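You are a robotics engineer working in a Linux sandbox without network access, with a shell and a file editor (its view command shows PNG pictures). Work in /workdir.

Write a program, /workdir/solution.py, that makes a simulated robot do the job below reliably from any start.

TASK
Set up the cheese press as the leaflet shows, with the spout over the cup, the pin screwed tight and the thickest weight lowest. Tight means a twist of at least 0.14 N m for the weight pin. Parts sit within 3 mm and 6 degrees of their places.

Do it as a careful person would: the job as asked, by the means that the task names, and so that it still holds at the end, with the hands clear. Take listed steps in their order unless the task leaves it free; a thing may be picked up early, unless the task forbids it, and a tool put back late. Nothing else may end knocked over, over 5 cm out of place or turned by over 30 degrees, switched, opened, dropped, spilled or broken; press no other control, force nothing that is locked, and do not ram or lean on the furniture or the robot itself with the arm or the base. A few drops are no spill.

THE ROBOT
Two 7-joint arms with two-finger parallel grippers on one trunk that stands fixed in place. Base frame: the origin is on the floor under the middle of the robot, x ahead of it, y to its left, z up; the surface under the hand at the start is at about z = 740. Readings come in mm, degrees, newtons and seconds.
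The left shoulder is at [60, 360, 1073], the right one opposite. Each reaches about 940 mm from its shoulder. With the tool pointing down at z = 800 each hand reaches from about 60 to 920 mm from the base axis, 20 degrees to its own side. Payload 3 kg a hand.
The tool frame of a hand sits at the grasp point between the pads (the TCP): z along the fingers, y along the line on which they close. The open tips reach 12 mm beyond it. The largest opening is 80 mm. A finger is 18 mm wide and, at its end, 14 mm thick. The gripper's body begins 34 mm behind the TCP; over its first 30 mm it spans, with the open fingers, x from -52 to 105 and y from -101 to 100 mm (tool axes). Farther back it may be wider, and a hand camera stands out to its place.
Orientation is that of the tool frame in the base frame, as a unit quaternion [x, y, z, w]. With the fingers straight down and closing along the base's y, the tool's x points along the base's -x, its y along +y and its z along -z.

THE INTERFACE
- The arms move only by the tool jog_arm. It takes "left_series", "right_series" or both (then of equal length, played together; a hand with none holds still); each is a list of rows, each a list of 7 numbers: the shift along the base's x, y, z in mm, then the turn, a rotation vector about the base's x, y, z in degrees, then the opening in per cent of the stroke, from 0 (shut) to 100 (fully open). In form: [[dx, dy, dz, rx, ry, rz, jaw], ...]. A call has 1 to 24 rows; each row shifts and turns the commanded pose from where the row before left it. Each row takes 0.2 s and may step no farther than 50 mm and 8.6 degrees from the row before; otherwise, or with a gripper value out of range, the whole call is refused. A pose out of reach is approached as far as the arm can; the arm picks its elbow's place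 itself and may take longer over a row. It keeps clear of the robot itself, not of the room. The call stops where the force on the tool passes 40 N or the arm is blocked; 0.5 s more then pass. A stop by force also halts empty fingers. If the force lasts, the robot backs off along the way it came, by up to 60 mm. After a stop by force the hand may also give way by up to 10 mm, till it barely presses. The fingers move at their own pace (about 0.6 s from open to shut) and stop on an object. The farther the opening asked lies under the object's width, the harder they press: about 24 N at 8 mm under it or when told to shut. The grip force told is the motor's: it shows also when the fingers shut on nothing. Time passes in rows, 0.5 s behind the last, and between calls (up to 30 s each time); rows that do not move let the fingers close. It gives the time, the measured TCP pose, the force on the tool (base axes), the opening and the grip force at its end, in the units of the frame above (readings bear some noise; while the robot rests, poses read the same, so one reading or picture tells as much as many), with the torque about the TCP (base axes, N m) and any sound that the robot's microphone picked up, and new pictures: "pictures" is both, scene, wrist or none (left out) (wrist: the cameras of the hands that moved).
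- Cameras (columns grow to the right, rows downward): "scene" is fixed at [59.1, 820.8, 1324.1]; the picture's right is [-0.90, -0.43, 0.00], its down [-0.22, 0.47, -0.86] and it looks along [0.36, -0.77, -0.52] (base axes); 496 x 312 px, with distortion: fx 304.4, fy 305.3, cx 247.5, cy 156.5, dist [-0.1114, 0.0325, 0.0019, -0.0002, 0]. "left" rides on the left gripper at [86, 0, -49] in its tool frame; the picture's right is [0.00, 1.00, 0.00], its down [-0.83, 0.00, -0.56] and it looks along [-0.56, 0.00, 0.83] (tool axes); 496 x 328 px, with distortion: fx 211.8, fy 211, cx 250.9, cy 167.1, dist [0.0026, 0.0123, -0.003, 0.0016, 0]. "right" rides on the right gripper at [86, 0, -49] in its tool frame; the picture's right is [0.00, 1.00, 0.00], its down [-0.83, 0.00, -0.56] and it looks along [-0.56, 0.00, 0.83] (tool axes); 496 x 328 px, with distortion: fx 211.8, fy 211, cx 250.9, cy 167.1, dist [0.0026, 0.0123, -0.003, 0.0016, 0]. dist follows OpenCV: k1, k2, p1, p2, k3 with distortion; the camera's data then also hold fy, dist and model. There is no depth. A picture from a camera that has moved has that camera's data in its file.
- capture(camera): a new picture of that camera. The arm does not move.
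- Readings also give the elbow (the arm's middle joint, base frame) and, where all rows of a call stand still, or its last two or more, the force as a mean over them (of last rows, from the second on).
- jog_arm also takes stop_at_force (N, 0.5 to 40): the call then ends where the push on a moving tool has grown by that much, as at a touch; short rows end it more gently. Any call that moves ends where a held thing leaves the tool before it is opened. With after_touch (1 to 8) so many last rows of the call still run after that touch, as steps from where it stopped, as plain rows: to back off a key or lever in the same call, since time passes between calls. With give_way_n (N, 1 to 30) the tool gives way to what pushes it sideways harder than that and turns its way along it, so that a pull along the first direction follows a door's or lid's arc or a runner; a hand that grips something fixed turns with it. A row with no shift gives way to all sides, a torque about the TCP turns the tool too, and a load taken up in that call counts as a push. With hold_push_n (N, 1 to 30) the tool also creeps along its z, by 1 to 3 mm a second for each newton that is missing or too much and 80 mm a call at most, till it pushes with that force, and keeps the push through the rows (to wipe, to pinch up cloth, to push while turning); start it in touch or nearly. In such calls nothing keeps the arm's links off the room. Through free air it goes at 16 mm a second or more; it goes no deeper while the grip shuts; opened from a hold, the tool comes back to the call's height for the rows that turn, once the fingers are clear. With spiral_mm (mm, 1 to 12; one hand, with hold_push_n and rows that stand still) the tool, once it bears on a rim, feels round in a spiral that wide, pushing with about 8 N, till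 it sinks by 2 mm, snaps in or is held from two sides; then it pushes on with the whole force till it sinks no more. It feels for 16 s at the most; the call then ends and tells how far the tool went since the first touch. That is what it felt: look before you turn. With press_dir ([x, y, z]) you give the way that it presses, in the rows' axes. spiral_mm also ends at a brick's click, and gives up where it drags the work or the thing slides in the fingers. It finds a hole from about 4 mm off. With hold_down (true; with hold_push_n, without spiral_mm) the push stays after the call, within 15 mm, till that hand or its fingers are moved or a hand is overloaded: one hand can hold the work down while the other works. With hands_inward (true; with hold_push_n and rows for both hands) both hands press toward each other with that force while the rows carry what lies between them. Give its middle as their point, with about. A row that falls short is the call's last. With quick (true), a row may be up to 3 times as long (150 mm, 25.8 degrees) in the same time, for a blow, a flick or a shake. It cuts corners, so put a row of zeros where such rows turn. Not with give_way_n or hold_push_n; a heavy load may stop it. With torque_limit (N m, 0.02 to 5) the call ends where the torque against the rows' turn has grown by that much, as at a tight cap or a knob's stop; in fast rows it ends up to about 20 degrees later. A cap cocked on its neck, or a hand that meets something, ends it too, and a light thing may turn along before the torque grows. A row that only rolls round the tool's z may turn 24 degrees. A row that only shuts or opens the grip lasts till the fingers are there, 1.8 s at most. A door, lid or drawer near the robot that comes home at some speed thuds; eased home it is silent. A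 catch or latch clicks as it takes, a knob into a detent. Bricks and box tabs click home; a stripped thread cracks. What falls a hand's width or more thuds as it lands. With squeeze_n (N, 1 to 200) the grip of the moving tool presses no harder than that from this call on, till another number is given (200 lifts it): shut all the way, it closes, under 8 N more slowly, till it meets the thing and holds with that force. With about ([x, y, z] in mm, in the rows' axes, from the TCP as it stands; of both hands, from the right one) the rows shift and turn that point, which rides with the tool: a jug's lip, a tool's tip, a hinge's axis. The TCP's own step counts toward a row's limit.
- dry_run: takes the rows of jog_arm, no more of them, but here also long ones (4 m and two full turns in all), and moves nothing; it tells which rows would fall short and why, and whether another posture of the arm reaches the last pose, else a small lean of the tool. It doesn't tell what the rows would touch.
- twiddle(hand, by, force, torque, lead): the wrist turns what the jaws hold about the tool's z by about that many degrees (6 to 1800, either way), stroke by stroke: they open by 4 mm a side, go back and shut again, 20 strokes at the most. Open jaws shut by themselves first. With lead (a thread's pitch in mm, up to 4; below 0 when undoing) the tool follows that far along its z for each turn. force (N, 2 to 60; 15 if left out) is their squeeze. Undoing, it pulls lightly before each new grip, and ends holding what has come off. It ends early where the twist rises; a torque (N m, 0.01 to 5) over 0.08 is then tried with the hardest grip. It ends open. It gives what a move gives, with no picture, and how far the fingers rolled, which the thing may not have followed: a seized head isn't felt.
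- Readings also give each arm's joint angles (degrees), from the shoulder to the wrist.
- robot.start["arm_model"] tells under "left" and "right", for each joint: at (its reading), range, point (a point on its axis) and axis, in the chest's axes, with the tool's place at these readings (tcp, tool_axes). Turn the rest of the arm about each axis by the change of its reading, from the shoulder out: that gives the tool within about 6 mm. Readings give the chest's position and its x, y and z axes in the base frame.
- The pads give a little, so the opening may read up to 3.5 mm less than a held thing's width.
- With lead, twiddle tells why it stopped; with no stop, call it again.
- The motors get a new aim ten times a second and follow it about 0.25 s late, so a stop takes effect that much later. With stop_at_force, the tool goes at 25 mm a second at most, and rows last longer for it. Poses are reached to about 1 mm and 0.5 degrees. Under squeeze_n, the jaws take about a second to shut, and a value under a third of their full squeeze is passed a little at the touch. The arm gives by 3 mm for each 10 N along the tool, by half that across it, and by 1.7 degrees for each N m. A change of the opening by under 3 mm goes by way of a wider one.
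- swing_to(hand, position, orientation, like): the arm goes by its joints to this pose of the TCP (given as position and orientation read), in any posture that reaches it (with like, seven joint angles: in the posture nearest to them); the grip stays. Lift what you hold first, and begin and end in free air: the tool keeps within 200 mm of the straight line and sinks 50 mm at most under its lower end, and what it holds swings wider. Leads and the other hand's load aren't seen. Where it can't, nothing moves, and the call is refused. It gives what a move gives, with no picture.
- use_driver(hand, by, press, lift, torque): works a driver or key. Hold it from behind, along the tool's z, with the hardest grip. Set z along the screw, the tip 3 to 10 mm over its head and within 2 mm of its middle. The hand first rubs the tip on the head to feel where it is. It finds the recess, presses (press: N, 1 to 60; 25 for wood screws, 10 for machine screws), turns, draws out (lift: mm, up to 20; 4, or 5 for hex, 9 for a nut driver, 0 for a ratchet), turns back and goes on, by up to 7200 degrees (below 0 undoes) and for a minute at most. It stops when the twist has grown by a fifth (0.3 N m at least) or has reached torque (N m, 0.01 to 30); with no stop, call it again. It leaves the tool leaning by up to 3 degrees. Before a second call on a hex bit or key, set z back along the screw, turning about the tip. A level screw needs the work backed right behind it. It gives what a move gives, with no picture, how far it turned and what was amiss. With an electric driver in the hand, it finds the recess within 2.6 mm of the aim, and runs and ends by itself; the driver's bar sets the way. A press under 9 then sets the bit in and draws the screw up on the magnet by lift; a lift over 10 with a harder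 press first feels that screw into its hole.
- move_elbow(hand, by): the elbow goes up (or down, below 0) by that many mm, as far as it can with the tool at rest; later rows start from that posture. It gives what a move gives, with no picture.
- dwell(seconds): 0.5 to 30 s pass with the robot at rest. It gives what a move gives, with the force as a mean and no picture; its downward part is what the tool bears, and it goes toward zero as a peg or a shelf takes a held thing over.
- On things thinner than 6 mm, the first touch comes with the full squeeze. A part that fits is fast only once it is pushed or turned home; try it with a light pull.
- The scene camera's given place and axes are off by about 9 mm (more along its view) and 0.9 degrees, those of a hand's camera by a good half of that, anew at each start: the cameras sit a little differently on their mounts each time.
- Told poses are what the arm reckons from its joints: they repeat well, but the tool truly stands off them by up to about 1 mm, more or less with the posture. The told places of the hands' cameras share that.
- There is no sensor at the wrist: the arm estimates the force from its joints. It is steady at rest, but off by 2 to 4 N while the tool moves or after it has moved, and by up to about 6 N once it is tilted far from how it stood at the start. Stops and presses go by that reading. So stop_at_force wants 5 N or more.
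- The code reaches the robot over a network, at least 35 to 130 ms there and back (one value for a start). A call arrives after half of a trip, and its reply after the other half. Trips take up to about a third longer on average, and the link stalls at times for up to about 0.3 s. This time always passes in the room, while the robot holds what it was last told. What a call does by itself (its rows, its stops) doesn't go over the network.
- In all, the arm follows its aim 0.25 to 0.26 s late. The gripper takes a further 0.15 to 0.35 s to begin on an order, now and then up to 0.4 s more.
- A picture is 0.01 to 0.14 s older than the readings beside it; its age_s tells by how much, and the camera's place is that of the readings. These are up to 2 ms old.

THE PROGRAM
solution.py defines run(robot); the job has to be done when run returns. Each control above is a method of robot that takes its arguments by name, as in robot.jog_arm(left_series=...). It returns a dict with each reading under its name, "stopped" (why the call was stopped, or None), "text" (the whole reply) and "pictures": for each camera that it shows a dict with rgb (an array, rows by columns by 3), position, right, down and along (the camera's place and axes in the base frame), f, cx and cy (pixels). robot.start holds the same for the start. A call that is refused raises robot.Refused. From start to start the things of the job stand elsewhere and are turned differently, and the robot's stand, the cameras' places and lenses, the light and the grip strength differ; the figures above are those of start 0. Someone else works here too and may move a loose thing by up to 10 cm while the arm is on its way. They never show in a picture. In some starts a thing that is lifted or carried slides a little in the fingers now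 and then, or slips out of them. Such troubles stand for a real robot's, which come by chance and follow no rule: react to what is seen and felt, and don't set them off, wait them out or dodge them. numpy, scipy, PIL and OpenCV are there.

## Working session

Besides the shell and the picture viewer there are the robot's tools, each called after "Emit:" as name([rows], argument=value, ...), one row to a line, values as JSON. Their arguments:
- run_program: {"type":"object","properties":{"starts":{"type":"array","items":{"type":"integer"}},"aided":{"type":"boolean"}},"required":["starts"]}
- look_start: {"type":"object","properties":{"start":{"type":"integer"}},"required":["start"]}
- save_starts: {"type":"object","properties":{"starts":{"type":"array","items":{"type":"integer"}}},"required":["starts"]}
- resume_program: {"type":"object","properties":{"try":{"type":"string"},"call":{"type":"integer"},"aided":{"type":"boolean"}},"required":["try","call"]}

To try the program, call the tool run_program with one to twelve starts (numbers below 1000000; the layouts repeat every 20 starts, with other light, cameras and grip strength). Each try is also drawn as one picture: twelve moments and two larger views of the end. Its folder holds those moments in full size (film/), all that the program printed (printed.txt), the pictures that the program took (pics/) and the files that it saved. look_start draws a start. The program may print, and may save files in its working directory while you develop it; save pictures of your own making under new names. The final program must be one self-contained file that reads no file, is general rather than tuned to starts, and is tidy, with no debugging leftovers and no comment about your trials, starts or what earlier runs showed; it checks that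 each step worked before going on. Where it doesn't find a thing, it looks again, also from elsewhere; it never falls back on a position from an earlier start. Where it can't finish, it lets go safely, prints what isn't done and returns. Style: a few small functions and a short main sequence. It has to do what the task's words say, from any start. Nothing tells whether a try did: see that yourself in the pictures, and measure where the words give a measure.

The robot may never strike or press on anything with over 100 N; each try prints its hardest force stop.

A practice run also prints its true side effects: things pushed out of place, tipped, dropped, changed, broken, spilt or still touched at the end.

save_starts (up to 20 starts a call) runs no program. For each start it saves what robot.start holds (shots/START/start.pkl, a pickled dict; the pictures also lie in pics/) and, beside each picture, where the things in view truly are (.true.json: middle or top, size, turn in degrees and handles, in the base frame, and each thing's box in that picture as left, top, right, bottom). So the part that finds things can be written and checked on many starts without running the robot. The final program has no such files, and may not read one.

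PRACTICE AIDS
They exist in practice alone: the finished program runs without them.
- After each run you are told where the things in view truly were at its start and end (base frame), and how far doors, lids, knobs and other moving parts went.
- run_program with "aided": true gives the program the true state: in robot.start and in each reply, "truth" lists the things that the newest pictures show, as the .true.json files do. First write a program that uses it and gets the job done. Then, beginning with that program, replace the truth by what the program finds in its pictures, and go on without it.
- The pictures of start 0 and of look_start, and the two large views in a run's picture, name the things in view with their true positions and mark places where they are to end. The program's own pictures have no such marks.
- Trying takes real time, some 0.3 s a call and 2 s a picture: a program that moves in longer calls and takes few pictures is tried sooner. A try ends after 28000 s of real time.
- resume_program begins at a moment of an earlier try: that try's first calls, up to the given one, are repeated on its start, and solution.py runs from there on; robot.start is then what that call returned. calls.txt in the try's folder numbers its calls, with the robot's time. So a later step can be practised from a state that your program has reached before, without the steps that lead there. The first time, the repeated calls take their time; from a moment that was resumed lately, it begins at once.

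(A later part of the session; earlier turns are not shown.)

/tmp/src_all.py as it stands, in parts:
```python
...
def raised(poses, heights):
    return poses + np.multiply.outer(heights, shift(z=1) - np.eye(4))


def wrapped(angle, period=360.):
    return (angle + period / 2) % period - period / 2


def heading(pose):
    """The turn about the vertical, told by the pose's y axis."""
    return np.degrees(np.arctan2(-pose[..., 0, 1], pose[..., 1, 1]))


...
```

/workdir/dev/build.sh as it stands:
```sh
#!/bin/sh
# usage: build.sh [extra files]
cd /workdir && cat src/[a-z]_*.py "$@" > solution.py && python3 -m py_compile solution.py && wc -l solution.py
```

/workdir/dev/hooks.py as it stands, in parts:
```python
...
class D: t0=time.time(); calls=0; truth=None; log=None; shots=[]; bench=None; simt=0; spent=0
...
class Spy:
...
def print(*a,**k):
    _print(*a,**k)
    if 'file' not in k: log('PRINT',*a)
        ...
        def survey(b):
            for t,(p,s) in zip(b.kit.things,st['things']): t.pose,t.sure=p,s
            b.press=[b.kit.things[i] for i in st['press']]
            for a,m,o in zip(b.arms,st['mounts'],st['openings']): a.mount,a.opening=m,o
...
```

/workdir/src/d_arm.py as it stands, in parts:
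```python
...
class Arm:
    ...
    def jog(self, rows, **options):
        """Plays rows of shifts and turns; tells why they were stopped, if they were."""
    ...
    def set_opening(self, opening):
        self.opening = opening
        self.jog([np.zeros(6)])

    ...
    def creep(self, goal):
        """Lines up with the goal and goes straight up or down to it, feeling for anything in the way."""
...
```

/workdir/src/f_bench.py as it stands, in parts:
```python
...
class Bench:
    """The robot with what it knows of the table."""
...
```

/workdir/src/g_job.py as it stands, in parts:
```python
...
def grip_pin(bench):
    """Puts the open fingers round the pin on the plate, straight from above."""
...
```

Emit:
run_program(starts=[80,82,84,85,87,89,91,92], aided=true)

```text
start 80: the program ran to its end; ended at 981 s after 469 calls; force stops 0; side effects: none; picture: runs/020_start80/film.png
truly, at the start (base frame, mm): press base middle [487.0, -44.0, 767.0], turned -100.0 degrees; guide post middle [593.0, -231.0, 834.0], turned -92.0 degrees; guide post middle [591.0, -286.0, 834.0], turned -92.0 degrees; guide post middle [589.0, -341.0, 834.0], turned -92.0 degrees; guide post middle [586.0, -396.0, 834.0], turned -92.0 degrees; drip tray middle [347.0, 186.0, 758.0], turned -90.0 degrees; filled cheese mould middle [317.0, 414.0, 788.0], turned 135.0 degrees; mould follower middle [347.0, -318.0, 765.0], turned -14.0 degrees; pusher block middle [491.0, -384.0, 768.0], turned 163.0 degrees; press plate middle [527.0, 264.0, 780.0], turned -80.0 degrees; thick weight middle [489.0, -264.0, 763.0], turned -51.0 degrees; medium weight middle [293.0, -30.0, 749.0], turned 95.0 degrees; thin weight middle [298.0, -526.0, 751.0],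 turned 175.0 degrees; whey cup middle [466.0, -531.0, 765.0], turned -159.0 degrees; weight pin middle [399.0, -420.0, 777.0], turned 113.0 degrees; parts board middle [463.0, -346.0, 754.0], turned -92.0 degrees
truly, at the end (base frame, mm): press base middle [487.0, -44.0, 767.0], turned -100.0 degrees; guide post middle [579.0, 15.0, 854.0], turned -91.0 degrees; guide post middle [552.0, -132.0, 854.0], turned -112.0 degrees; guide post middle [464.0, -116.0, 854.0], turned -67.0 degrees; guide post middle [490.0, 31.0, 854.0], turned -22.0 degrees; drip tray middle [504.0, -47.0, 800.0], turned -101.0 degrees; filled cheese mould middle [522.0, -51.0, 834.0], turned 100.0 degrees; pusher block middle [522.0, -51.0, 879.0], turned -113.0 degrees; press plate middle [522.0, -51.0, 922.0], turned -100.0 degrees; thick weight middle [522.0, -50.0, 928.0], turned -46.0 degrees; medium weight middle [522.0, -51.0, 952.0], turned 75.0 degrees; thin weight middle [523.0, -51.0, 967.0], turned -96.0 degrees; whey cup middle [419.0, -31.0, 765.0], turned -85.0 degrees; weight pin middle [522.0, -51.0, 962.0], turned 158.0 degrees; parts board middle [463.0, -346.0, 754.0], turned -92.0 degrees
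The press is set up.

start 82: the program ran to its end; ended at 954 s after 468 calls; force stops 0; side effects: none; picture: runs/020_start82/film.png
truly, at the start (base frame, mm): press base middle [587.0, 77.0, 767.0], turned -87.0 degrees; guide post middle [665.0, -93.0, 834.0], turned -90.0 degrees; guide post middle [665.0, -148.0, 834.0], turned -90.0 degrees; guide post middle [665.0, -203.0, 834.0], turned -90.0 degrees; guide post middle [664.0, -258.0, 834.0], turned -90.0 degrees; drip tray middle [435.0, 293.0, 758.0], turned 8.0 degrees; filled cheese mould middle [413.0, 531.0, 788.0], turned 26.0 degrees; mould follower middle [528.0, -162.0, 765.0], turned -81.0 degrees; pusher block middle [393.0, -342.0, 768.0], turned 164.0 degrees; press plate middle [647.0, 430.0, 777.0], turned 147.0 degrees; thick weight middle [644.0, -456.0, 755.0], turned -137.0 degrees; medium weight middle [481.0, -363.0, 757.0], turned 156.0 degrees; thin weight middle [601.0, -304.0, 754.0], turned -73.0 degrees; whey cup middle [799.0, -237.0, 761.0], turned 167.0 degrees; weight pin middle [617.0, -218.0, 777.0], turned -93.0 degrees; parts board middle [550.0, 370.0, 748.0], turned -92.0 degrees
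truly, at the end (base frame, mm): press base middle [587.0, 77.0, 767.0], turned -87.0 degrees; guide post middle [663.0, 157.0, 854.0], turned -97.0 degrees; guide post middle [671.0, 7.0, 854.0], turned -99.0 degrees; guide post middle [581.0, 2.0, 854.0], turned -76.0 degrees; guide post middle [573.0, 152.0, 854.0], turned -98.0 degrees; drip tray middle [603.0, 78.0, 800.0], turned -87.0 degrees; filled cheese mould middle [622.0, 78.0, 834.0], turned -140.0 degrees; pusher block middle [623.0, 79.0, 879.0], turned -112.0 degrees; press plate middle [623.0, 80.0, 922.0], turned 93.0 degrees; thick weight middle [622.0, 80.0, 928.0], turned -89.0 degrees; medium weight middle [623.0, 80.0, 952.0], turned -166.0 degrees; thin weight middle [623.0, 80.0, 967.0], turned -40.0 degrees; whey cup middle [518.0, 73.0, 765.0], turned 141.0 degrees; weight pin middle [623.0, 80.0, 962.0], turned -70.0 degrees; parts board middle [550.0, 370.0, 748.0], turned -92.0 degrees
The press is set up.

start 84: the program ran to its end; ended at 991 s after 495 calls; force stops 0; side effects: none; picture: runs/020_start84/film.png
truly, at the start (base frame, mm): press base middle [644.0, 55.0, 767.0], turned -90.0 degrees; guide post middle [767.0, -102.0, 834.0], turned -90.0 degrees; guide post middle [767.0, -157.0, 834.0], turned -90.0 degrees; guide post middle [767.0, -212.0, 834.0], turned -90.0 degrees; guide post middle [767.0, -267.0, 834.0], turned -90.0 degrees; drip tray middle [559.0, 328.0, 758.0], turned 66.0 degrees; filled cheese mould middle [561.0, 503.0, 788.0], turned 80.0 degrees; mould follower middle [657.0, -117.0, 765.0], turned -90.0 degrees; pusher block middle [724.0, -323.0, 768.0], turned -32.0 degrees; press plate middle [755.0, 285.0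, 780.0], turned 83.0 degrees; thick weight middle [567.0, -358.0, 763.0], turned 148.0 degrees; medium weight middle [555.0, -225.0, 757.0], turned 31.0 degrees; thin weight middle [474.0, -309.0, 754.0], turned -174.0 degrees; whey cup middle [810.0, -440.0, 761.0], turned -20.0 degrees; weight pin middle [693.0, -434.0, 769.0], turned -27.0 degrees; parts board middle [642.0, -222.0, 754.0], turned -90.0 degrees
truly, at the end (base frame, mm): press base middle [644.0, 55.0, 767.0], turned -90.0 degrees; guide post middle [723.0, 131.0, 854.0], turned -101.0 degrees; guide post middle [724.0, -20.0, 854.0], turned -102.0 degrees; guide post middle [634.0, -20.0, 854.0], turned -78.0 degrees; guide post middle [633.0, 130.0, 854.0], turned -78.0 degrees; drip tray middle [660.0, 55.0, 800.0], turned -90.0 degrees; filled cheese mould middle [679.0, 55.0, 834.0], turned -45.0 degrees; press plate middle [679.0, 56.0, 922.0], turned 90.0 degrees; thick weight middle [679.0, 56.0, 928.0], turned -177.0 degrees; medium weight middle [679.0, 55.0, 952.0], turned 51.0 degrees; thin weight middle [679.0, 56.0, 967.0], turned -144.0 degrees; whey cup middle [574.0, 55.0, 765.0], turned -12.0 degrees; weight pin middle [679.0, 56.0, 962.0], turned 13.0 degrees
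The press is set up.

start 85: the program ran to its end; ended at 1054 s after 526 calls; force stops 0; side effects: none; picture: runs/020_start85/film.png
truly, at the start (base frame, mm): press base middle [631.0, -122.0, 767.0], turned -87.0 degrees; guide post middle [706.0, -295.0, 834.0], turned -90.0 degrees; guide post middle [706.0, -350.0, 834.0], turned -90.0 degrees; guide post middle [706.0, -405.0, 834.0], turned -90.0 degrees; guide post middle [706.0, -460.0, 834.0], turned -90.0 degrees; drip tray middle [500.0, 100.0, 758.0], turned -88.0 degrees; filled cheese mould middle [569.0, 310.0, 788.0], turned 14.0 degrees; mould follower middle [607.0, -363.0, 765.0], turned 93.0 degrees; pusher block middle [842.0, -410.0, 760.0], turned -133.0 degrees; press plate middle [666.0, 145.0, 780.0], turned -88.0 degrees; thick weight middle [496.0, -404.0, 763.0], turned -132.0 degrees; medium weight middle [467.0, -165.0, 749.0], turned -41.0 degrees; thin weight middle [553.0, -650.0, 746.0], turned -39.0 degrees; whey cup middle [613.0, -508.0, 769.0], turned -108.0 degrees; weight pin middle [821.0, -545.0, 769.0], turned -159.0 degrees; parts board middle [581.0, -415.0, 754.0], turned -90.0 degrees
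truly, at the end (base frame, mm): press base middle [631.0, -122.0, 767.0], turned -87.0 degrees; guide post middle [715.0, -193.0, 854.0], turned -120.0 degrees; guide post middle [625.0, -198.0, 854.0], turned -75.0 degrees; guide post middle [616.0, -48.0, 854.0], turned -26.0 degrees; guide post middle [706.0, -43.0, 854.0], turned -28.0 degrees; drip tray middle [648.0, -121.0, 800.0], turned -86.0 degrees; filled cheese mould middle [667.0, -121.0, 834.0], turned -87.0 degrees; mould follower middle [667.0, -122.0, 866.0], turned -175.0 degrees; press plate middle [665.0, -121.0, 922.0], turned -87.0 degrees; thick weight middle [664.0, -121.0, 928.0], turned -108.0 degrees; medium weight middle [664.0, -121.0, 952.0], turned -43.0 degrees; thin weight middle [664.0, -121.0, 967.0], turned 25.0 degrees; whey cup middle [562.0, -127.0, 765.0], turned -105.0 degrees; weight pin middle [665.0, -121.0, 962.0], turned -121.0 degrees; parts board middle [581.0, -415.0, 754.0], turned -90.0 degrees
cup: it slipped out of the fingers
The press is set up.

start 87: the program ran to its end; ended at 980 s after 458 calls; force stops 0; side effects: none; picture: runs/020_start87/film.png
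truly, at the start (base frame, mm): press base middle [549.0, 26.0, 767.0], turned -88.0 degrees; guide post middle [608.0, -142.0, 834.0], turned -90.0 degrees; guide post middle [608.0, -197.0, 834.0], turned -90.0 degrees; guide post middle [608.0, -252.0, 834.0], turned -90.0 degrees; guide post middle [607.0, -307.0, 834.0], turned -90.0 degrees; drip tray middle [430.0, 231.0, 758.0], turned -93.0 degrees; filled cheese mould middle [452.0, 492.0, 787.0], turned 115.0 degrees; mould follower middle [498.0, -156.0, 765.0], turned -90.0 degrees; pusher block middle [470.0, -293.0, 768.0], turned 38.0 degrees; press plate middle [600.0, 264.0, 780.0], turned -93.0 degrees; thick weight middle [362.0, -117.0, 763.0], turned 75.0 degrees; medium weight middle [359.0, 40.0, 749.0], turned -72.0 degrees; thin weight middle [442.0, -371.0, 754.0], turned 178.0 degrees; whey cup middle [560.0, -454.0, 761.0], turned 148.0 degrees; weight pin middle [476.0, -477.0, 769.0], turned -89.0 degrees; parts board middle [483.0, -261.0, 754.0], turned -90.0 degrees
truly, at the end (base frame, mm): press base middle [549.0, 26.0, 767.0], turned -88.0 degrees; guide post middle [626.0, 103.0, 854.0], turned -79.0 degrees; guide post middle [536.0, 100.0, 854.0], turned -82.0 degrees; guide post middle [541.0, -50.0, 854.0], turned -77.0 degrees; guide post middle [631.0, -47.0, 854.0], turned -100.0 degrees; drip tray middle [565.0, 26.0, 800.0], turned -88.0 degrees; filled cheese mould middle [583.0, 27.0, 834.0], turned -18.0 degrees; pusher block middle [584.0, 26.0, 879.0], turned 118.0 degrees; press plate middle [583.0, 26.0, 922.0], turned -88.0 degrees; thick weight middle [583.0, 27.0, 928.0], turned 72.0 degrees; medium weight middle [582.0, 27.0, 952.0], turned -60.0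 degrees; thin weight middle [583.0, 27.0, 967.0], turned -145.0 degrees; whey cup middle [480.0, 23.0, 765.0], turned 165.0 degrees; weight pin middle [583.0, 26.0, 962.0], turned -38.0 degrees
The press is set up.

start 89: the program ran to its end; ended at 986 s after 475 calls; force stops 0; side effects: none; picture: runs/020_start89/film.png
truly, at the start (base frame, mm): press base middle [518.0, -82.0, 767.0], turned -90.0 degrees; guide post middle [617.0, -252.0, 834.0], turned -90.0 degrees; guide post middle [617.0, -307.0, 834.0], turned -90.0 degrees; guide post middle [617.0, -362.0, 834.0], turned -90.0 degrees; guide post middle [617.0, -417.0, 834.0], turned -90.0 degrees; drip tray middle [379.0, 124.0, 758.0], turned -20.0 degrees; filled cheese mould middle [416.0, 364.0, 788.0], turned -98.0 degrees; mould follower middle [688.0, -430.0, 762.0], turned -89.0 degrees; pusher block middle [367.0, -261.0, 768.0], turned 28.0 degrees; press plate middle [573.0, 155.0, 780.0], turned -92.0 degrees; thick weight middle [368.0, -401.0, 763.0], turned 62.0 degrees; medium weight middle [543.0, -236.0, 757.0], turned 72.0 degrees; thin weight middle [485.0, -574.0, 746.0], turned -74.0 degrees; whey cup middle [626.0, -609.0, 761.0], turned 116.0 degrees; weight pin middle [576.0, -446.0, 777.0], turned 87.0 degrees; parts board middle [492.0, -372.0, 754.0], turned -90.0 degrees
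truly, at the end (base frame, mm): press base middle [518.0, -82.0, 767.0], turned -90.0 degrees; guide post middle [507.0, -157.0, 854.0], turned -40.0 degrees; guide post middle [597.0, -7.0, 854.0], turned -99.0 degrees; guide post middle [597.0, -157.0, 854.0], turned -33.0 degrees; guide post middle [507.0, -7.0, 854.0], turned -45.0 degrees; drip tray middle [534.0, -82.0, 800.0], turned -90.0 degrees; filled cheese mould middle [552.0, -83.0, 834.0], turned -124.0 degrees; pusher block middle [552.0, -84.0, 879.0], turned 86.0 degrees; press plate middle [552.0, -82.0, 922.0], turned -90.0 degrees; thick weight middle [552.0, -83.0, 928.0], turned 105.0 degrees; medium weight middle [551.0, -83.0, 952.0], turned 12.0 degrees; thin weight middle [552.0, -83.0, 967.0], turned 42.0 degrees; whey cup middle [448.0, -83.0, 765.0], turned 146.0 degrees; weight pin middle [552.0, -82.0, 962.0], turned 128.0 degrees; parts board middle [492.0, -372.0, 754.0], turned -90.0 degrees
The press is set up.

start 91: the program ran to its end; ended at 1002 s after 477 calls; force stops 0; side effects: none; picture: runs/020_start91/film.png
truly, at the start (base frame, mm): press base middle [537.0, -88.0, 767.0], turned -87.0 degrees; guide post middle [617.0, -252.0, 834.0], turned -90.0 degrees; guide post middle [617.0, -307.0, 834.0], turned -90.0 degrees; guide post middle [617.0, -362.0, 834.0], turned -90.0 degrees; guide post middle [617.0, -417.0, 834.0], turned -90.0 degrees; filled cheese mould middle [406.0, 383.0, 788.0], turned -29.0 degrees; mould follower middle [361.0, -96.0, 757.0], turned 98.0 degrees; pusher block middle [347.0, -347.0, 768.0], turned 174.0 degrees; press plate middle [607.0, 270.0, 777.0], turned -89.0 degrees; thick weight middle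 [341.0, -247.0, 763.0], turned 99.0 degrees; medium weight middle [540.0, -409.0, 757.0], turned 8.0 degrees; thin weight middle [391.0, -624.0, 746.0], turned 175.0 degrees; whey cup middle [790.0, -367.0, 761.0], turned -81.0 degrees; weight pin middle [710.0, -332.0, 769.0], turned -1.0 degrees; parts board middle [491.0, 216.0, 748.0], turned -94.0 degrees; parts board middle [492.0, -372.0, 754.0], turned -90.0 degrees
truly, at the end (base frame, mm): press base middle [537.0, -88.0, 767.0], turned -87.0 degrees; guide post middle [530.0, -163.0, 854.0], turned -98.0 degrees; guide post middle [620.0, -158.0, 854.0], turned -120.0 degrees; guide post middle [612.0, -8.0, 854.0], turned -12.0 degrees; guide post middle [522.0, -14.0, 854.0], turned -50.0 degrees; drip tray middle [553.0, -86.0, 800.0], turned -87.0 degrees; filled cheese mould middle [571.0, -87.0, 834.0], turned -47.0 degrees; press plate middle [570.0, -86.0, 922.0], turned -87.0 degrees; thick weight middle [570.0, -86.0, 928.0], turned 122.0 degrees; medium weight middle [571.0, -85.0, 952.0], turned 43.0 degrees; thin weight middle [571.0, -85.0, 967.0], turned -117.0 degrees; whey cup middle [468.0, -93.0, 765.0], turned -70.0 degrees; weight pin middle [570.0, -86.0, 962.0], turned 22.0 degrees; parts board middle [492.0, -372.0, 754.0], turned -90.0 degrees
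The press is set up.

start 92: the program ran to its end; ended at 1068 s after 516 calls; force stops 0; side effects: none; picture: runs/020_start92/film.png
truly, at the start (base frame, mm): press base middle [618.0, -32.0, 767.0], turned -90.0 degrees; guide post middle [717.0, -202.0, 834.0], turned -90.0 degrees; guide post middle [717.0, -257.0, 834.0], turned -90.0 degrees; guide post middle [717.0, -312.0, 834.0], turned -90.0 degrees; guide post middle [717.0, -367.0, 834.0], turned -90.0 degrees; drip tray middle [494.0, 143.0, 758.0], turned 88.0 degrees; filled cheese mould middle [488.0, 429.0, 786.0], turned 141.0 degrees; mould follower middle [630.0, -315.0, 765.0], turned -70.0 degrees; pusher block middle [694.0, -567.0, 760.0], turned 108.0 degrees; press plate middle [665.0, 200.0, 780.0], turned -91.0 degrees; thick weight middle [449.0, -464.0, 763.0], turned -109.0 degrees; medium weight middle [432.0, -126.0, 749.0], turned -34.0 degrees; thin weight middle [825.0, -326.0, 746.0], turned 122.0 degrees; whey cup middle [840.0, -428.0, 761.0], turned 168.0 degrees; weight pin middle [751.0, -116.0, 769.0], turned 67.0 degrees; parts board middle [576.0, 246.0, 748.0], turned -91.0 degrees
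truly, at the end (base frame, mm): press base middle [617.0, -32.0, 767.0], turned -90.0 degrees; guide post middle [697.0, 43.0, 854.0], turned -101.0 degrees; guide post middle [697.0, -107.0, 854.0], turned -101.0 degrees; guide post middle [607.0, -107.0, 854.0], turned -79.0 degrees; guide post middle [607.0, 43.0, 854.0], turned -12.0 degrees; drip tray middle [634.0, -32.0, 800.0], turned -90.0 degrees; filled cheese mould middle [652.0, -31.0, 834.0], turned -38.0 degrees; pusher block middle [653.0, -31.0, 879.0], turned -144.0 degrees; press plate middle [652.0, -32.0, 922.0], turned -90.0 degrees; thick weight middle [652.0, -31.0, 928.0], turned -64.0 degrees; medium weight middle [651.0, -32.0, 952.0], turned -34.0 degrees; thin weight middle [652.0, -32.0, 967.0], turned 122.0 degrees; whey cup middle [548.0, -32.0, 765.0], turned 178.0 degrees; weight pin middle [651.0, -32.0, 962.0], turned -168.0 degrees
The press is set up.
```

```bash
cd /workdir; python3 dev/end.py 020; for r in runs/020*; do echo $r $(grep -c "twiddle" $r/log.txt) $(awk '/twiddle/{f=1} /STEP thick/{f=0} f' $r/log.txt | grep -c "confirm base") $(grep -c "inserted False" $r/log.txt) $(grep -c "approach again" $r/log.txt) $(grep -c VIA $r/log.txt); done; cat runs/020_start80/printed.txt; tail -5 runs/020_start80/calls.txt
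```

```text
020_start80 cup 1.0 tray 0.8/y-1 mould 1.4 follower 1.4 block 1.4 plate 1.4/y0 pin 1.4 thick 1.0 medium 1.4 thin 2.3 posts 1.3,0.4,0.4,0.8
020_start82 cup 0.4 tray 0.5/y0 mould 1.0 follower 1.0 block 1.6 plate 2.0/y0 pin 2.0 thick 1.3 medium 2.0 thin 2.0 posts 1.1,1.0,0.7,0.8
020_start84 cup 1.0 tray 0.5/y0 mould 0.5 follower 1.1 block 0.5 plate 1.1/y0 pin 1.1 thick 1.1 medium 0.5 thin 1.1 posts 1.1,0.5,0.5,0.5
020_start85 cup 1.4 tray 0.5/y1 mould 1.7 follower 2.4 block 1.9 plate 0.9/y0 pin 0.9 thick 1.7 medium 1.7 thin 1.7 posts 0.7,0.8,0.7,0.5
020_start87 cup 0.6 tray 0.8/y0 mould 0.5 follower 1.3 block 1.3 plate 1.3/y0 pin 1.3 thick 0.5 medium 1.5 thin 0.5 posts 0.7,0.6,0.7,0.8
020_start89 cup 1.4 tray 0.5/y0 mould 1.1 follower 2.1 block 2.1 plate 0.5/y0 pin 0.5 thick 1.1 medium 1.8 thin 1.1 posts 0.5,0.5,0.5,0.5
020_start91 cup 1.4 tray 1.2/y0 mould 0.9 follower 0.9 block 0.9 plate 1.5/y0 pin 1.5 thick 1.5 medium 1.3 thin 1.3 posts 0.6,0.8,1.1,0.7
020_start92 cup 0.0 tray 0.5/y0 mould 1.1 follower 1.5 block 1.8 plate 0.5/y0 pin 0.5 thick 1.1 medium 0.5 thin 0.5 posts 0.5,0.5,0.5,0.5
runs/020_start80 3 2 0 1 0
runs/020_start82 3 2 0 0 0
runs/020_start84 3 2 1 1 0
runs/020_start85 3 2 0 1 1
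runs/020_start87 3 1 0 0 0
runs/020_start89 3 2 0 1 0
runs/020_start91 3 2 1 0 0
runs/020_start92 3 2 0 0 1
The press is set up.
465 972.1 s jog_arm
466 972.2 s capture
467 975.2 s jog_arm
468 980.5 s jog_arm
469 981.4 s jog_arm
```

View /workdir/runs/020_start85/film.png

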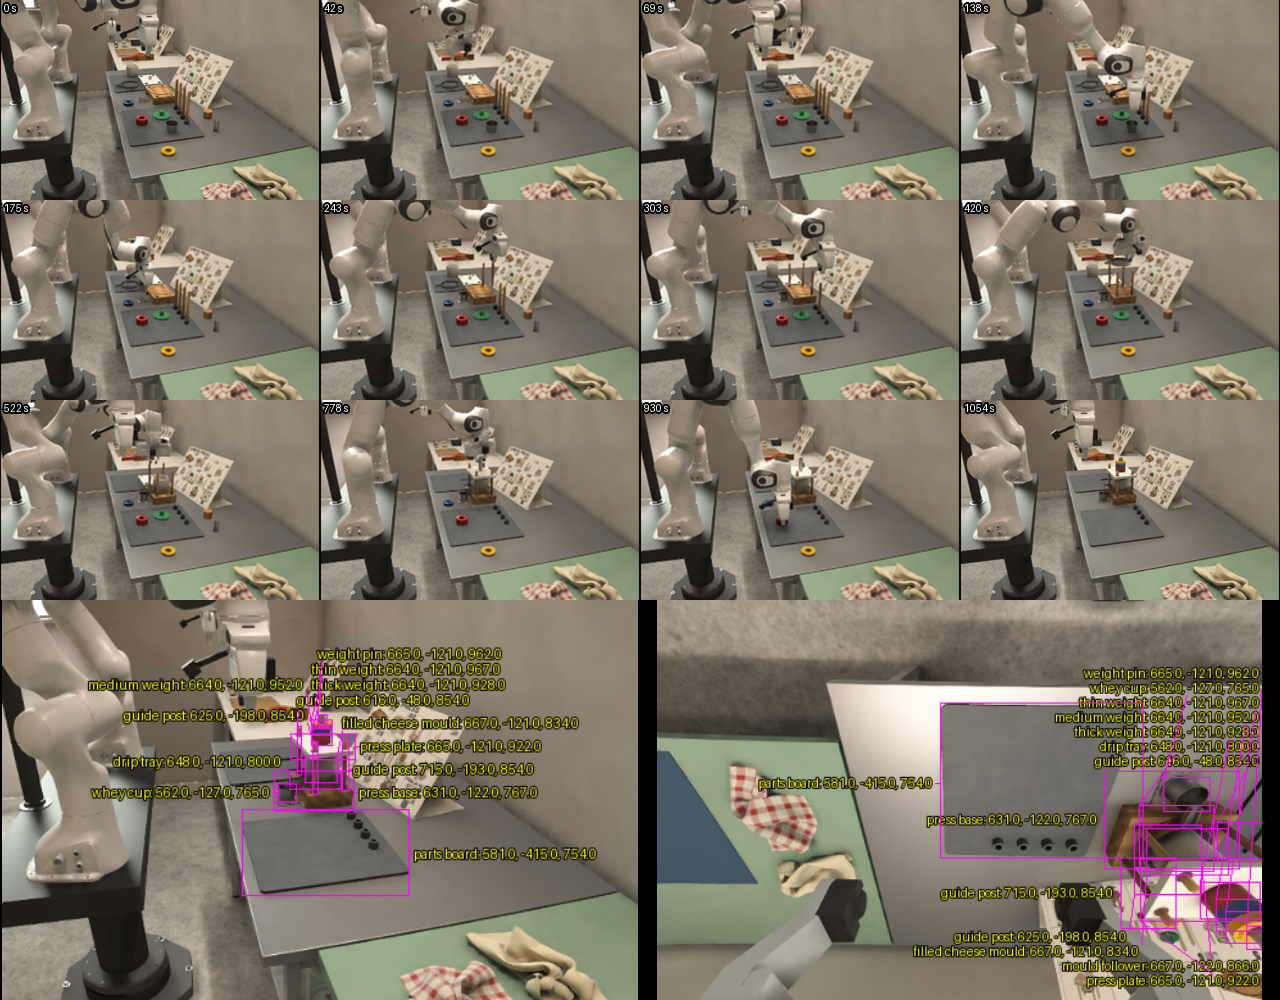

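```bash
cd /workdir && grep -n "STEP thick\|twiddle" runs/020_start80/log.txt | cut -c1-420; awk '/twiddle/{f=1} /STEP thick/{f=0} f' runs/020_start80/log.txt | grep -v twiddle | cut -c1-150; ls runs/020_start80/*.pkl
```

```text
185:[355 699s 1724r]    twiddle {'hand': 'right', 'by': 1800, 'force': 20, 'torque': 0.3, 'lead': 1.25} STOP None [521.5, -48.5, 978.7] F [0.5, 1.6, 0.8] T [-0.23, 0.14, 0.07] gap 37.4 fingers rolled: 1040.0 | strokes: 7
186:[356 762s 1853r]    twiddle {'hand': 'right', 'by': 1800, 'force': 20, 'torque': 0.3, 'lead': 1.25} STOP None [520.0, -46.8, 975.1] F [-1.4, 2.5, -0.5] T [-0.31, -0.14, 0.23] gap 37.4 fingers rolled: 900.0 | strokes: 6
187:[357 798s 1923r]    twiddle {'hand': 'right', 'by': 1800, 'force': 20, 'torque': 0.3, 'lead': 1.25} STOP the twist at the wrist rose to the torque asked for [519.3, -48.1, 974.7] F [0.9, 2.0, -0.2] T [-0.31, 0.09, 0.24] gap 37.4 fingers rolled: 217.0 | strokes: 4 | stopped: the twist at the wrist rose to the torque asked for
196:[384 838s 1990r] STEP thick weight (robot calls took 1485r)
[366 811s 1943r]   #86 confirm base True [521.6 -51.1 740.4] h-10.5 t0.1 d [ 0.3 -0.3 -0.3] 0.83 432 err=[ 1.  -0.9  0.4] tilt 0 yaw -0.5
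[366 811s 1943r]   #86 confirm plate True [519.7 -48.6 899.6] h-11.3 t0.1 d [-2.1  2.   0.8] 0.82 899 err=[-0.3 -0.6  0.6] tilt 0 yaw -0.3
[366 811s 1944r]   #86 confirm pin True [519.3 -48.7 933.6] h-11.3 t0.0 d [-0.4 -0.1  1. ] 0.83 176 err=[ 0.3 -0.7  0.6] tilt 0
[368 816s 1953r]   #87 confirm plate True [520.1 -49.2 899.4] h-11.4 t0.0 d [ 0.4 -0.6 -0.2] 0.93 961 err=[ 0.1 -1.2  0.4] tilt 0 yaw -0.4
[371 819s 1959r]   #88 confirm plate True [519.6 -48.6 899.4] h-11.3 t0.0 d [-0.4  0.7 -0.1] 0.87 1055 err=[-0.4 -0.6  0.4] tilt 0 yaw -0.3
[384 838s 1988r]   #91 confirm base True [522.2 -51.1 740. ] h-10.4 t0.2 d [ 0.6  0.  -0.4] 0.73 455 err=[ 1.6 -0.9  0. ] tilt 0 yaw -0.4
[384 838s 1989r]   #91 confirm plate True [521.8 -50.7 899.4] h-10.3 t0.1 d [-0.4  0.4  0.5] 0.87 913 err=[0.8 0.3 0.4] tilt 0 yaw -0.3
[384 838s 1989r]   #91 confirm pin True [521.7 -50.9 933.4] h-10.3 t0.0 d [-0.2 -0.2  1. ] 0.79 175 err=[0.6 0.1 0.4] tilt 0
runs/020_start80/shots.pkl
runs/020_start80/state_102.pkl
runs/020_start80/state_125.pkl
runs/020_start80/state_151.pkl
runs/020_start80/state_174.pkl
runs/020_start80/state_205.pkl
runs/020_start80/state_233.pkl
runs/020_start80/state_264.pkl
runs/020_start80/state_289.pkl
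runs/020_start80/state_317.pkl
runs/020_start80/state_384.pkl
runs/020_start80/state_408.pkl
runs/020_start80/state_435.pkl
runs/020_start80/state_46.pkl
runs/020_start80/state_78.pkl
```

```bash
cd /workdir && cat > dev/tight_test.py <<'EOF'

RESUME='/workdir/runs/020_start80/state_384.pkl'
def _run(robot):
    bench=Bench(robot); bench.survey(); arm=grip_pin(bench); arm.set_opening(0)
    def roll(step,n,limit):
        h=heading(arm.pose); t0=D.last[arm.side+'_torque'][2]
        for i in range(n):
            s=arm.jog([[0,0,0,0,0,step]]*2+[[0]*6]*2)
            t=D.last[arm.side+'_torque'][2]-t0; print('rolled %.1f torque %.3f'%(wrapped(heading(arm.pose)-h),t),s)
            if abs(t)>limit: break
    print('tightening way'); roll(-1,8,.2)
    arm.set_opening(42); arm.set_opening(0)
    print('undoing way'); roll(1,14,.4)
    arm.set_opening(42); arm.creep(raised(arm.pose,60))
EOF
sh dev/build.sh dev/hooks.py dev/tight_test.py
```

```text
1474 solution.py
```

Emit:
resume_program(try="020_start80", call=384, aided=true)

```text
start 80: the program ran to its end; ended at 877 s after 25 calls; force stops 0; side effects: none; picture: runs/021_start80/film.png
truly, at the start (base frame, mm): press base middle [487.0, -44.0, 767.0], turned -100.0 degrees; guide post middle [593.0, -231.0, 834.0], turned -92.0 degrees; guide post middle [591.0, -286.0, 834.0], turned -92.0 degrees; guide post middle [589.0, -341.0, 834.0], turned -92.0 degrees; guide post middle [586.0, -396.0, 834.0], turned -92.0 degrees; drip tray middle [347.0, 186.0, 758.0], turned -90.0 degrees; filled cheese mould middle [317.0, 414.0, 788.0], turned 135.0 degrees; mould follower middle [347.0, -318.0, 765.0], turned -14.0 degrees; pusher block middle [491.0, -384.0, 768.0], turned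 163.0 degrees; press plate middle [527.0, 264.0, 780.0], turned -80.0 degrees; thick weight middle [489.0, -264.0, 763.0], turned -51.0 degrees; medium weight middle [293.0, -30.0, 749.0], turned 95.0 degrees; thin weight middle [298.0, -526.0, 751.0], turned 175.0 degrees; whey cup middle [466.0, -531.0, 765.0], turned -159.0 degrees; weight pin middle [399.0, -420.0, 777.0], turned 113.0 degrees; parts board middle [463.0, -346.0, 754.0], turned -92.0 degrees
truly, at the end (base frame, mm): press base middle [487.0, -44.0, 767.0], turned -100.0 degrees; guide post middle [578.0, 16.0, 854.0], turned -89.0 degrees; guide post middle [554.0, -132.0, 854.0], turned -112.0 degrees; guide post middle [465.0, -117.0, 854.0], turned -67.0 degrees; guide post middle [489.0, 31.0, 854.0], turned -22.0 degrees; drip tray middle [504.0, -47.0, 800.0], turned -101.0 degrees; filled cheese mould middle [522.0, -51.0, 834.0], turned 100.0 degrees; pusher block middle [522.0, -51.0, 879.0], turned -113.0 degrees; press plate middle [521.0, -51.0, 922.0], turned -98.0 degrees; thick weight middle [489.0, -264.0, 763.0], turned -51.0 degrees; medium weight middle [293.0, -30.0, 749.0], turned 95.0 degrees; thin weight middle [298.0, -526.0, 751.0], turned 175.0 degrees; whey cup middle [419.0, -31.0, 765.0], turned -85.0 degrees; weight pin middle [521.0, -51.0, 962.0], turned 170.0 degrees; leaflet middle [765.0, -13.0, 873.0], turned -92.0 degrees; parts board middle [463.0, -346.0, 754.0], turned -92.0 degrees
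tightening way
rolled -1.9 torque -0.060 None
rolled -3.8 torque -0.010 None
rolled -5.4 torque 0.290 None
undoing way
rolled 1.9 torque 0.030 None
rolled 3.7 torque -0.110 None
rolled 5.6 torque -0.170 None
rolled 7.3 torque -0.040 None
rolled 9.5 torque -0.080 None
rolled 11.5 torque -0.110 None
rolled 13.6 torque -0.090 None
rolled 15.3 torque -0.280 None
rolled 17.6 torque -0.460 None
```

```bash
cd /workdir && cat > dev/tight_test.py <<'EOF'

RESUME='/workdir/runs/020_start80/state_384.pkl'
def _run(robot):
    bench=Bench(robot); bench.survey(); arm=grip_pin(bench)
    def yaws():
        robot.capture(camera=arm.side); T={x['name']:x for x in D.truth}
        return f"pin {T['weight pin']['yaw']} z {T['weight pin']['centre'][2]} plate {T['press plate']['yaw']}"
    def roll(step,n,limit,look=True):
        h=heading(arm.pose)
        for i in range(n):
            s=arm.jog([[0,0,0,0,0,step/2]]*2+[[0]*6]*5); r=D.last
            t=r[arm.side+'_torque'][2]; print('%.1f %.2f'%(wrapped(heading(arm.pose)-h),t),yaws() if look and i%2 else '',s or '',end=' | ')
            if abs(t)>limit: break
        print()
    print('free air'); roll(3,5,1,False); roll(-3,10,1,False); roll(3,5,1,False)
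    arm.set_opening(0); print(yaws())
    print('undoing way'); roll(3,20,.8)
    print('tightening way'); roll(-3,26,.5)
    arm.set_opening(42); arm.creep(raised(arm.pose,60))
EOF
sh dev/build.sh dev/hooks.py dev/tight_test.py
```

```text
1479 solution.py
```

Emit:
resume_program(try="020_start80", call=384, aided=true)

```text
start 80: the program ran to its end; ended at 991 s after 101 calls; force stops 0; side effects: none; picture: runs/022_start80/film.png
truly, at the start (base frame, mm): press base middle [487.0, -44.0, 767.0], turned -100.0 degrees; guide post middle [593.0, -231.0, 834.0], turned -92.0 degrees; guide post middle [591.0, -286.0, 834.0], turned -92.0 degrees; guide post middle [589.0, -341.0, 834.0], turned -92.0 degrees; guide post middle [586.0, -396.0, 834.0], turned -92.0 degrees; drip tray middle [347.0, 186.0, 758.0], turned -90.0 degrees; filled cheese mould middle [317.0, 414.0, 788.0], turned 135.0 degrees; mould follower middle [347.0, -318.0, 765.0], turned -14.0 degrees; pusher block middle [491.0, -384.0, 768.0], turned 163.0 degrees; press plate middle [527.0, 264.0, 780.0], turned -80.0 degrees; thick weight middle [489.0, -264.0, 763.0], turned -51.0 degrees; medium weight middle [293.0, -30.0, 749.0], turned 95.0 degrees; thin weight middle [298.0, -526.0, 751.0], turned 175.0 degrees; whey cup middle [466.0, -531.0, 765.0], turned -159.0 degrees; weight pin middle [399.0, -420.0, 777.0], turned 113.0 degrees; parts board middle [463.0, -346.0, 754.0], turned -92.0 degrees
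truly, at the end (base frame, mm): press base middle [487.0, -44.0, 767.0], turned -100.0 degrees; guide post middle [580.0, 14.0, 854.0], turned -89.0 degrees; guide post middle [551.0, -133.0, 854.0], turned -112.0 degrees; guide post middle [462.0, -115.0, 854.0], turned -67.0 degrees; guide post middle [492.0, 32.0, 854.0], turned -22.0 degrees; drip tray middle [504.0, -47.0, 800.0], turned -101.0 degrees; filled cheese mould middle [522.0, -51.0, 834.0], turned 100.0 degrees; pusher block middle [522.0, -51.0, 879.0], turned -114.0 degrees; press plate middle [521.0, -51.0, 922.0], turned -102.0 degrees; thick weight middle [489.0, -264.0, 763.0], turned -51.0 degrees; medium weight middle [293.0, -30.0, 749.0], turned 95.0 degrees; thin weight middle [298.0, -526.0, 751.0], turned 175.0 degrees; whey cup middle [419.0, -31.0, 765.0], turned -85.0 degrees; weight pin middle [521.0, -51.0, 962.0], turned 156.0 degrees; leaflet middle [765.0, -13.0, 873.0], turned -92.0 degrees; parts board middle [463.0, -346.0, 754.0], turned -92.0 degrees
free air
2.8 0.16   | 6.1 0.13   | 8.8 0.07   | 11.9 0.12   | 15.1 0.12   | 
-3.0 0.05   | -5.9 0.03   | -9.0 0.24   | -12.1 0.00   | -14.9 0.01   | -17.9 -0.04   | -20.9 -0.10   | -23.9 0.17   | -27.0 0.19   | -30.3 0.18   | 
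2.9 0.04   | 6.2 0.07   | 8.9 0.00   | 12.1 0.09   | 15.0 0.30   | 
pin 158.0 z 962.0 plate -100.0
undoing way
2.9 -0.03   | 5.7 -0.15 pin 164.0 z 962.0 plate -97.0  | 8.8 -0.08   | 11.9 -0.17 pin 170.0 z 962.0 plate -97.0  | 14.6 -0.06   | 17.7 0.04 pin 176.0 z 962.0 plate -97.0  | 20.9 0.03   | 23.9 0.09 pin -178.0 z 962.0 plate -97.0  | 26.9 -0.10   | 30.0 0.08 pin -172.0 z 962.0 plate -97.0  | 33.2 0.07   | 36.2 0.17 pin -166.0 z 962.0 plate -98.0  | 38.9 0.09   | 41.9 0.12 pin -160.0 z 962.0 plate -98.0  | 45.0 -0.05   | 48.0 -0.01 pin -154.0 z 962.0 plate -98.0  | 50.9 0.10   | 53.9 0.22 pin -148.0 z 962.0 plate -98.0  | 57.1 0.26   | 60.1 0.24 pin -142.0 z 962.0 plate -98.0  | 
tightening way
-2.8 0.17   | -5.8 0.15 pin -148.0 z 962.0 plate -98.0  | -9.0 0.28   | -12.1 0.13 pin -154.0 z 962.0 plate -98.0  | -14.8 0.07   | -18.0 0.02 pin -160.0 z 962.0 plate -99.0  | -21.0 -0.12   | -23.7 0.01 pin -166.0 z 962.0 plate -99.0  | -27.0 0.10   | -29.7 0.23 pin -172.0 z 962.0 plate -99.0  | -32.8 0.11   | -35.7 0.21 pin -178.0 z 962.0 plate -102.0  | -38.7 0.09   | -41.9 0.12 pin 176.0 z 962.0 plate -104.0  | -44.9 0.23   | -47.9 0.28 pin 170.0 z 962.0 plate -104.0  | -50.6 0.20   | -53.6 0.22 pin 165.0 z 962.0 plate -104.0  | -56.4 0.16   | -59.4 0.27 pin 159.0 z 962.0 plate -104.0  | -62.3 0.21   | -65.5 0.41 pin 153.0 z 962.0 plate -105.0  | -68.3 0.45   | -71.2 0.39 pin 153.0 z 962.0 plate -105.0  | -74.4 0.42   | -77.2 0.30 pin 153.0 z 962.0 plate -105.0  |
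```

```bash
cd /workdir && sh dev/build.sh && cp solution.py dev/clean_v1.py && grep -n "truth\|open(\|pickle\|import " solution.py; grep -n "#" solution.py | grep -v "^[0-9]*:# ----" | cut -c1-170
```

```text
1381 solution.py
6:import copy
7:import functools
8:import typing
10:import cv2
11:import numpy as np
12:from scipy.spatial.transform import Rotation
14:DOWN = np.diag([-1., 1., -1., 1.])      # the tool with its fingers straight down
16:AREA = (190, 1000, -760, 700)           # where on the table things may stand
186:        self.sure = False       # whether it is known to be at that pose
187:        self.origins = []       # the poses from which it was taken up
285:FOUND = .45             # the share of an outline that has to lie on edges
405:              for view in views]        # a search as wide as the thing would end on its highlights
497:    if len(views) > 1:          # a wider search would end on the rim of the seat behind the part
603:        self.mount = np.eye(4)          # the camera's true place on its mount
605:        self.load = None                # the thing held
606:        self.grasp = None               # its pose in the tool frame
607:        self.grasp_views = []           # the pictures that show this pose
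781:CRAMP = np.array([np.inf, 12, 5, 2.5, 1, .4, 0])        # the cost of keeping only so many of the margins
785:LOOK = 85.                                              # how far over its goal the hand takes its first look
900:SURVEY = [(330, 470, 0), (340, 170, 25), (720, 170, 0), (760, 480, -30)]       # x, y to the arm's side, roll
901:HIGH = 1070.            # the hand passes over everything here
910:        self.press = [self.kit.base]        # the parts that are in place
923:    # -- moving
978:    # -- finding
998:        telling = max(120, 2.2 * thing.shape.width)         # a shorter outline says too little
1094:        if not self.search(kit.base, views, enough=.3):         # the cameras don't agree well as yet
1116:TWIST = .3              # N m to which the pin is screwed
1117:ASIDE = [(0, 0)] * 3 + [(1.2, 0), (-1.2, 0), (0, 1.2), (0, -1.2)]       # where a seat is tried
1118:AWKWARD = 14            # a grip that costs more is worth changing on the way
1126:    entry: float = 0        # how far over its seat it begins to enter
1127:    slide: float = 0        # how far over its seat the hand has to let it go
1128:    play: float = 6         # how far aside it may seem to be; most seats leave no play at all
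1173:    if apart(start, step.goal()) < 8 and tilt(start) < 6:       # caught on its seat's rim: taken as it was brought
1189:    if tilt(part.pose) > 45:        # only close pictures tell its ends apart
1193:        if part is bench.kit.plate and now is step:       # in the hand it will hide the press
```

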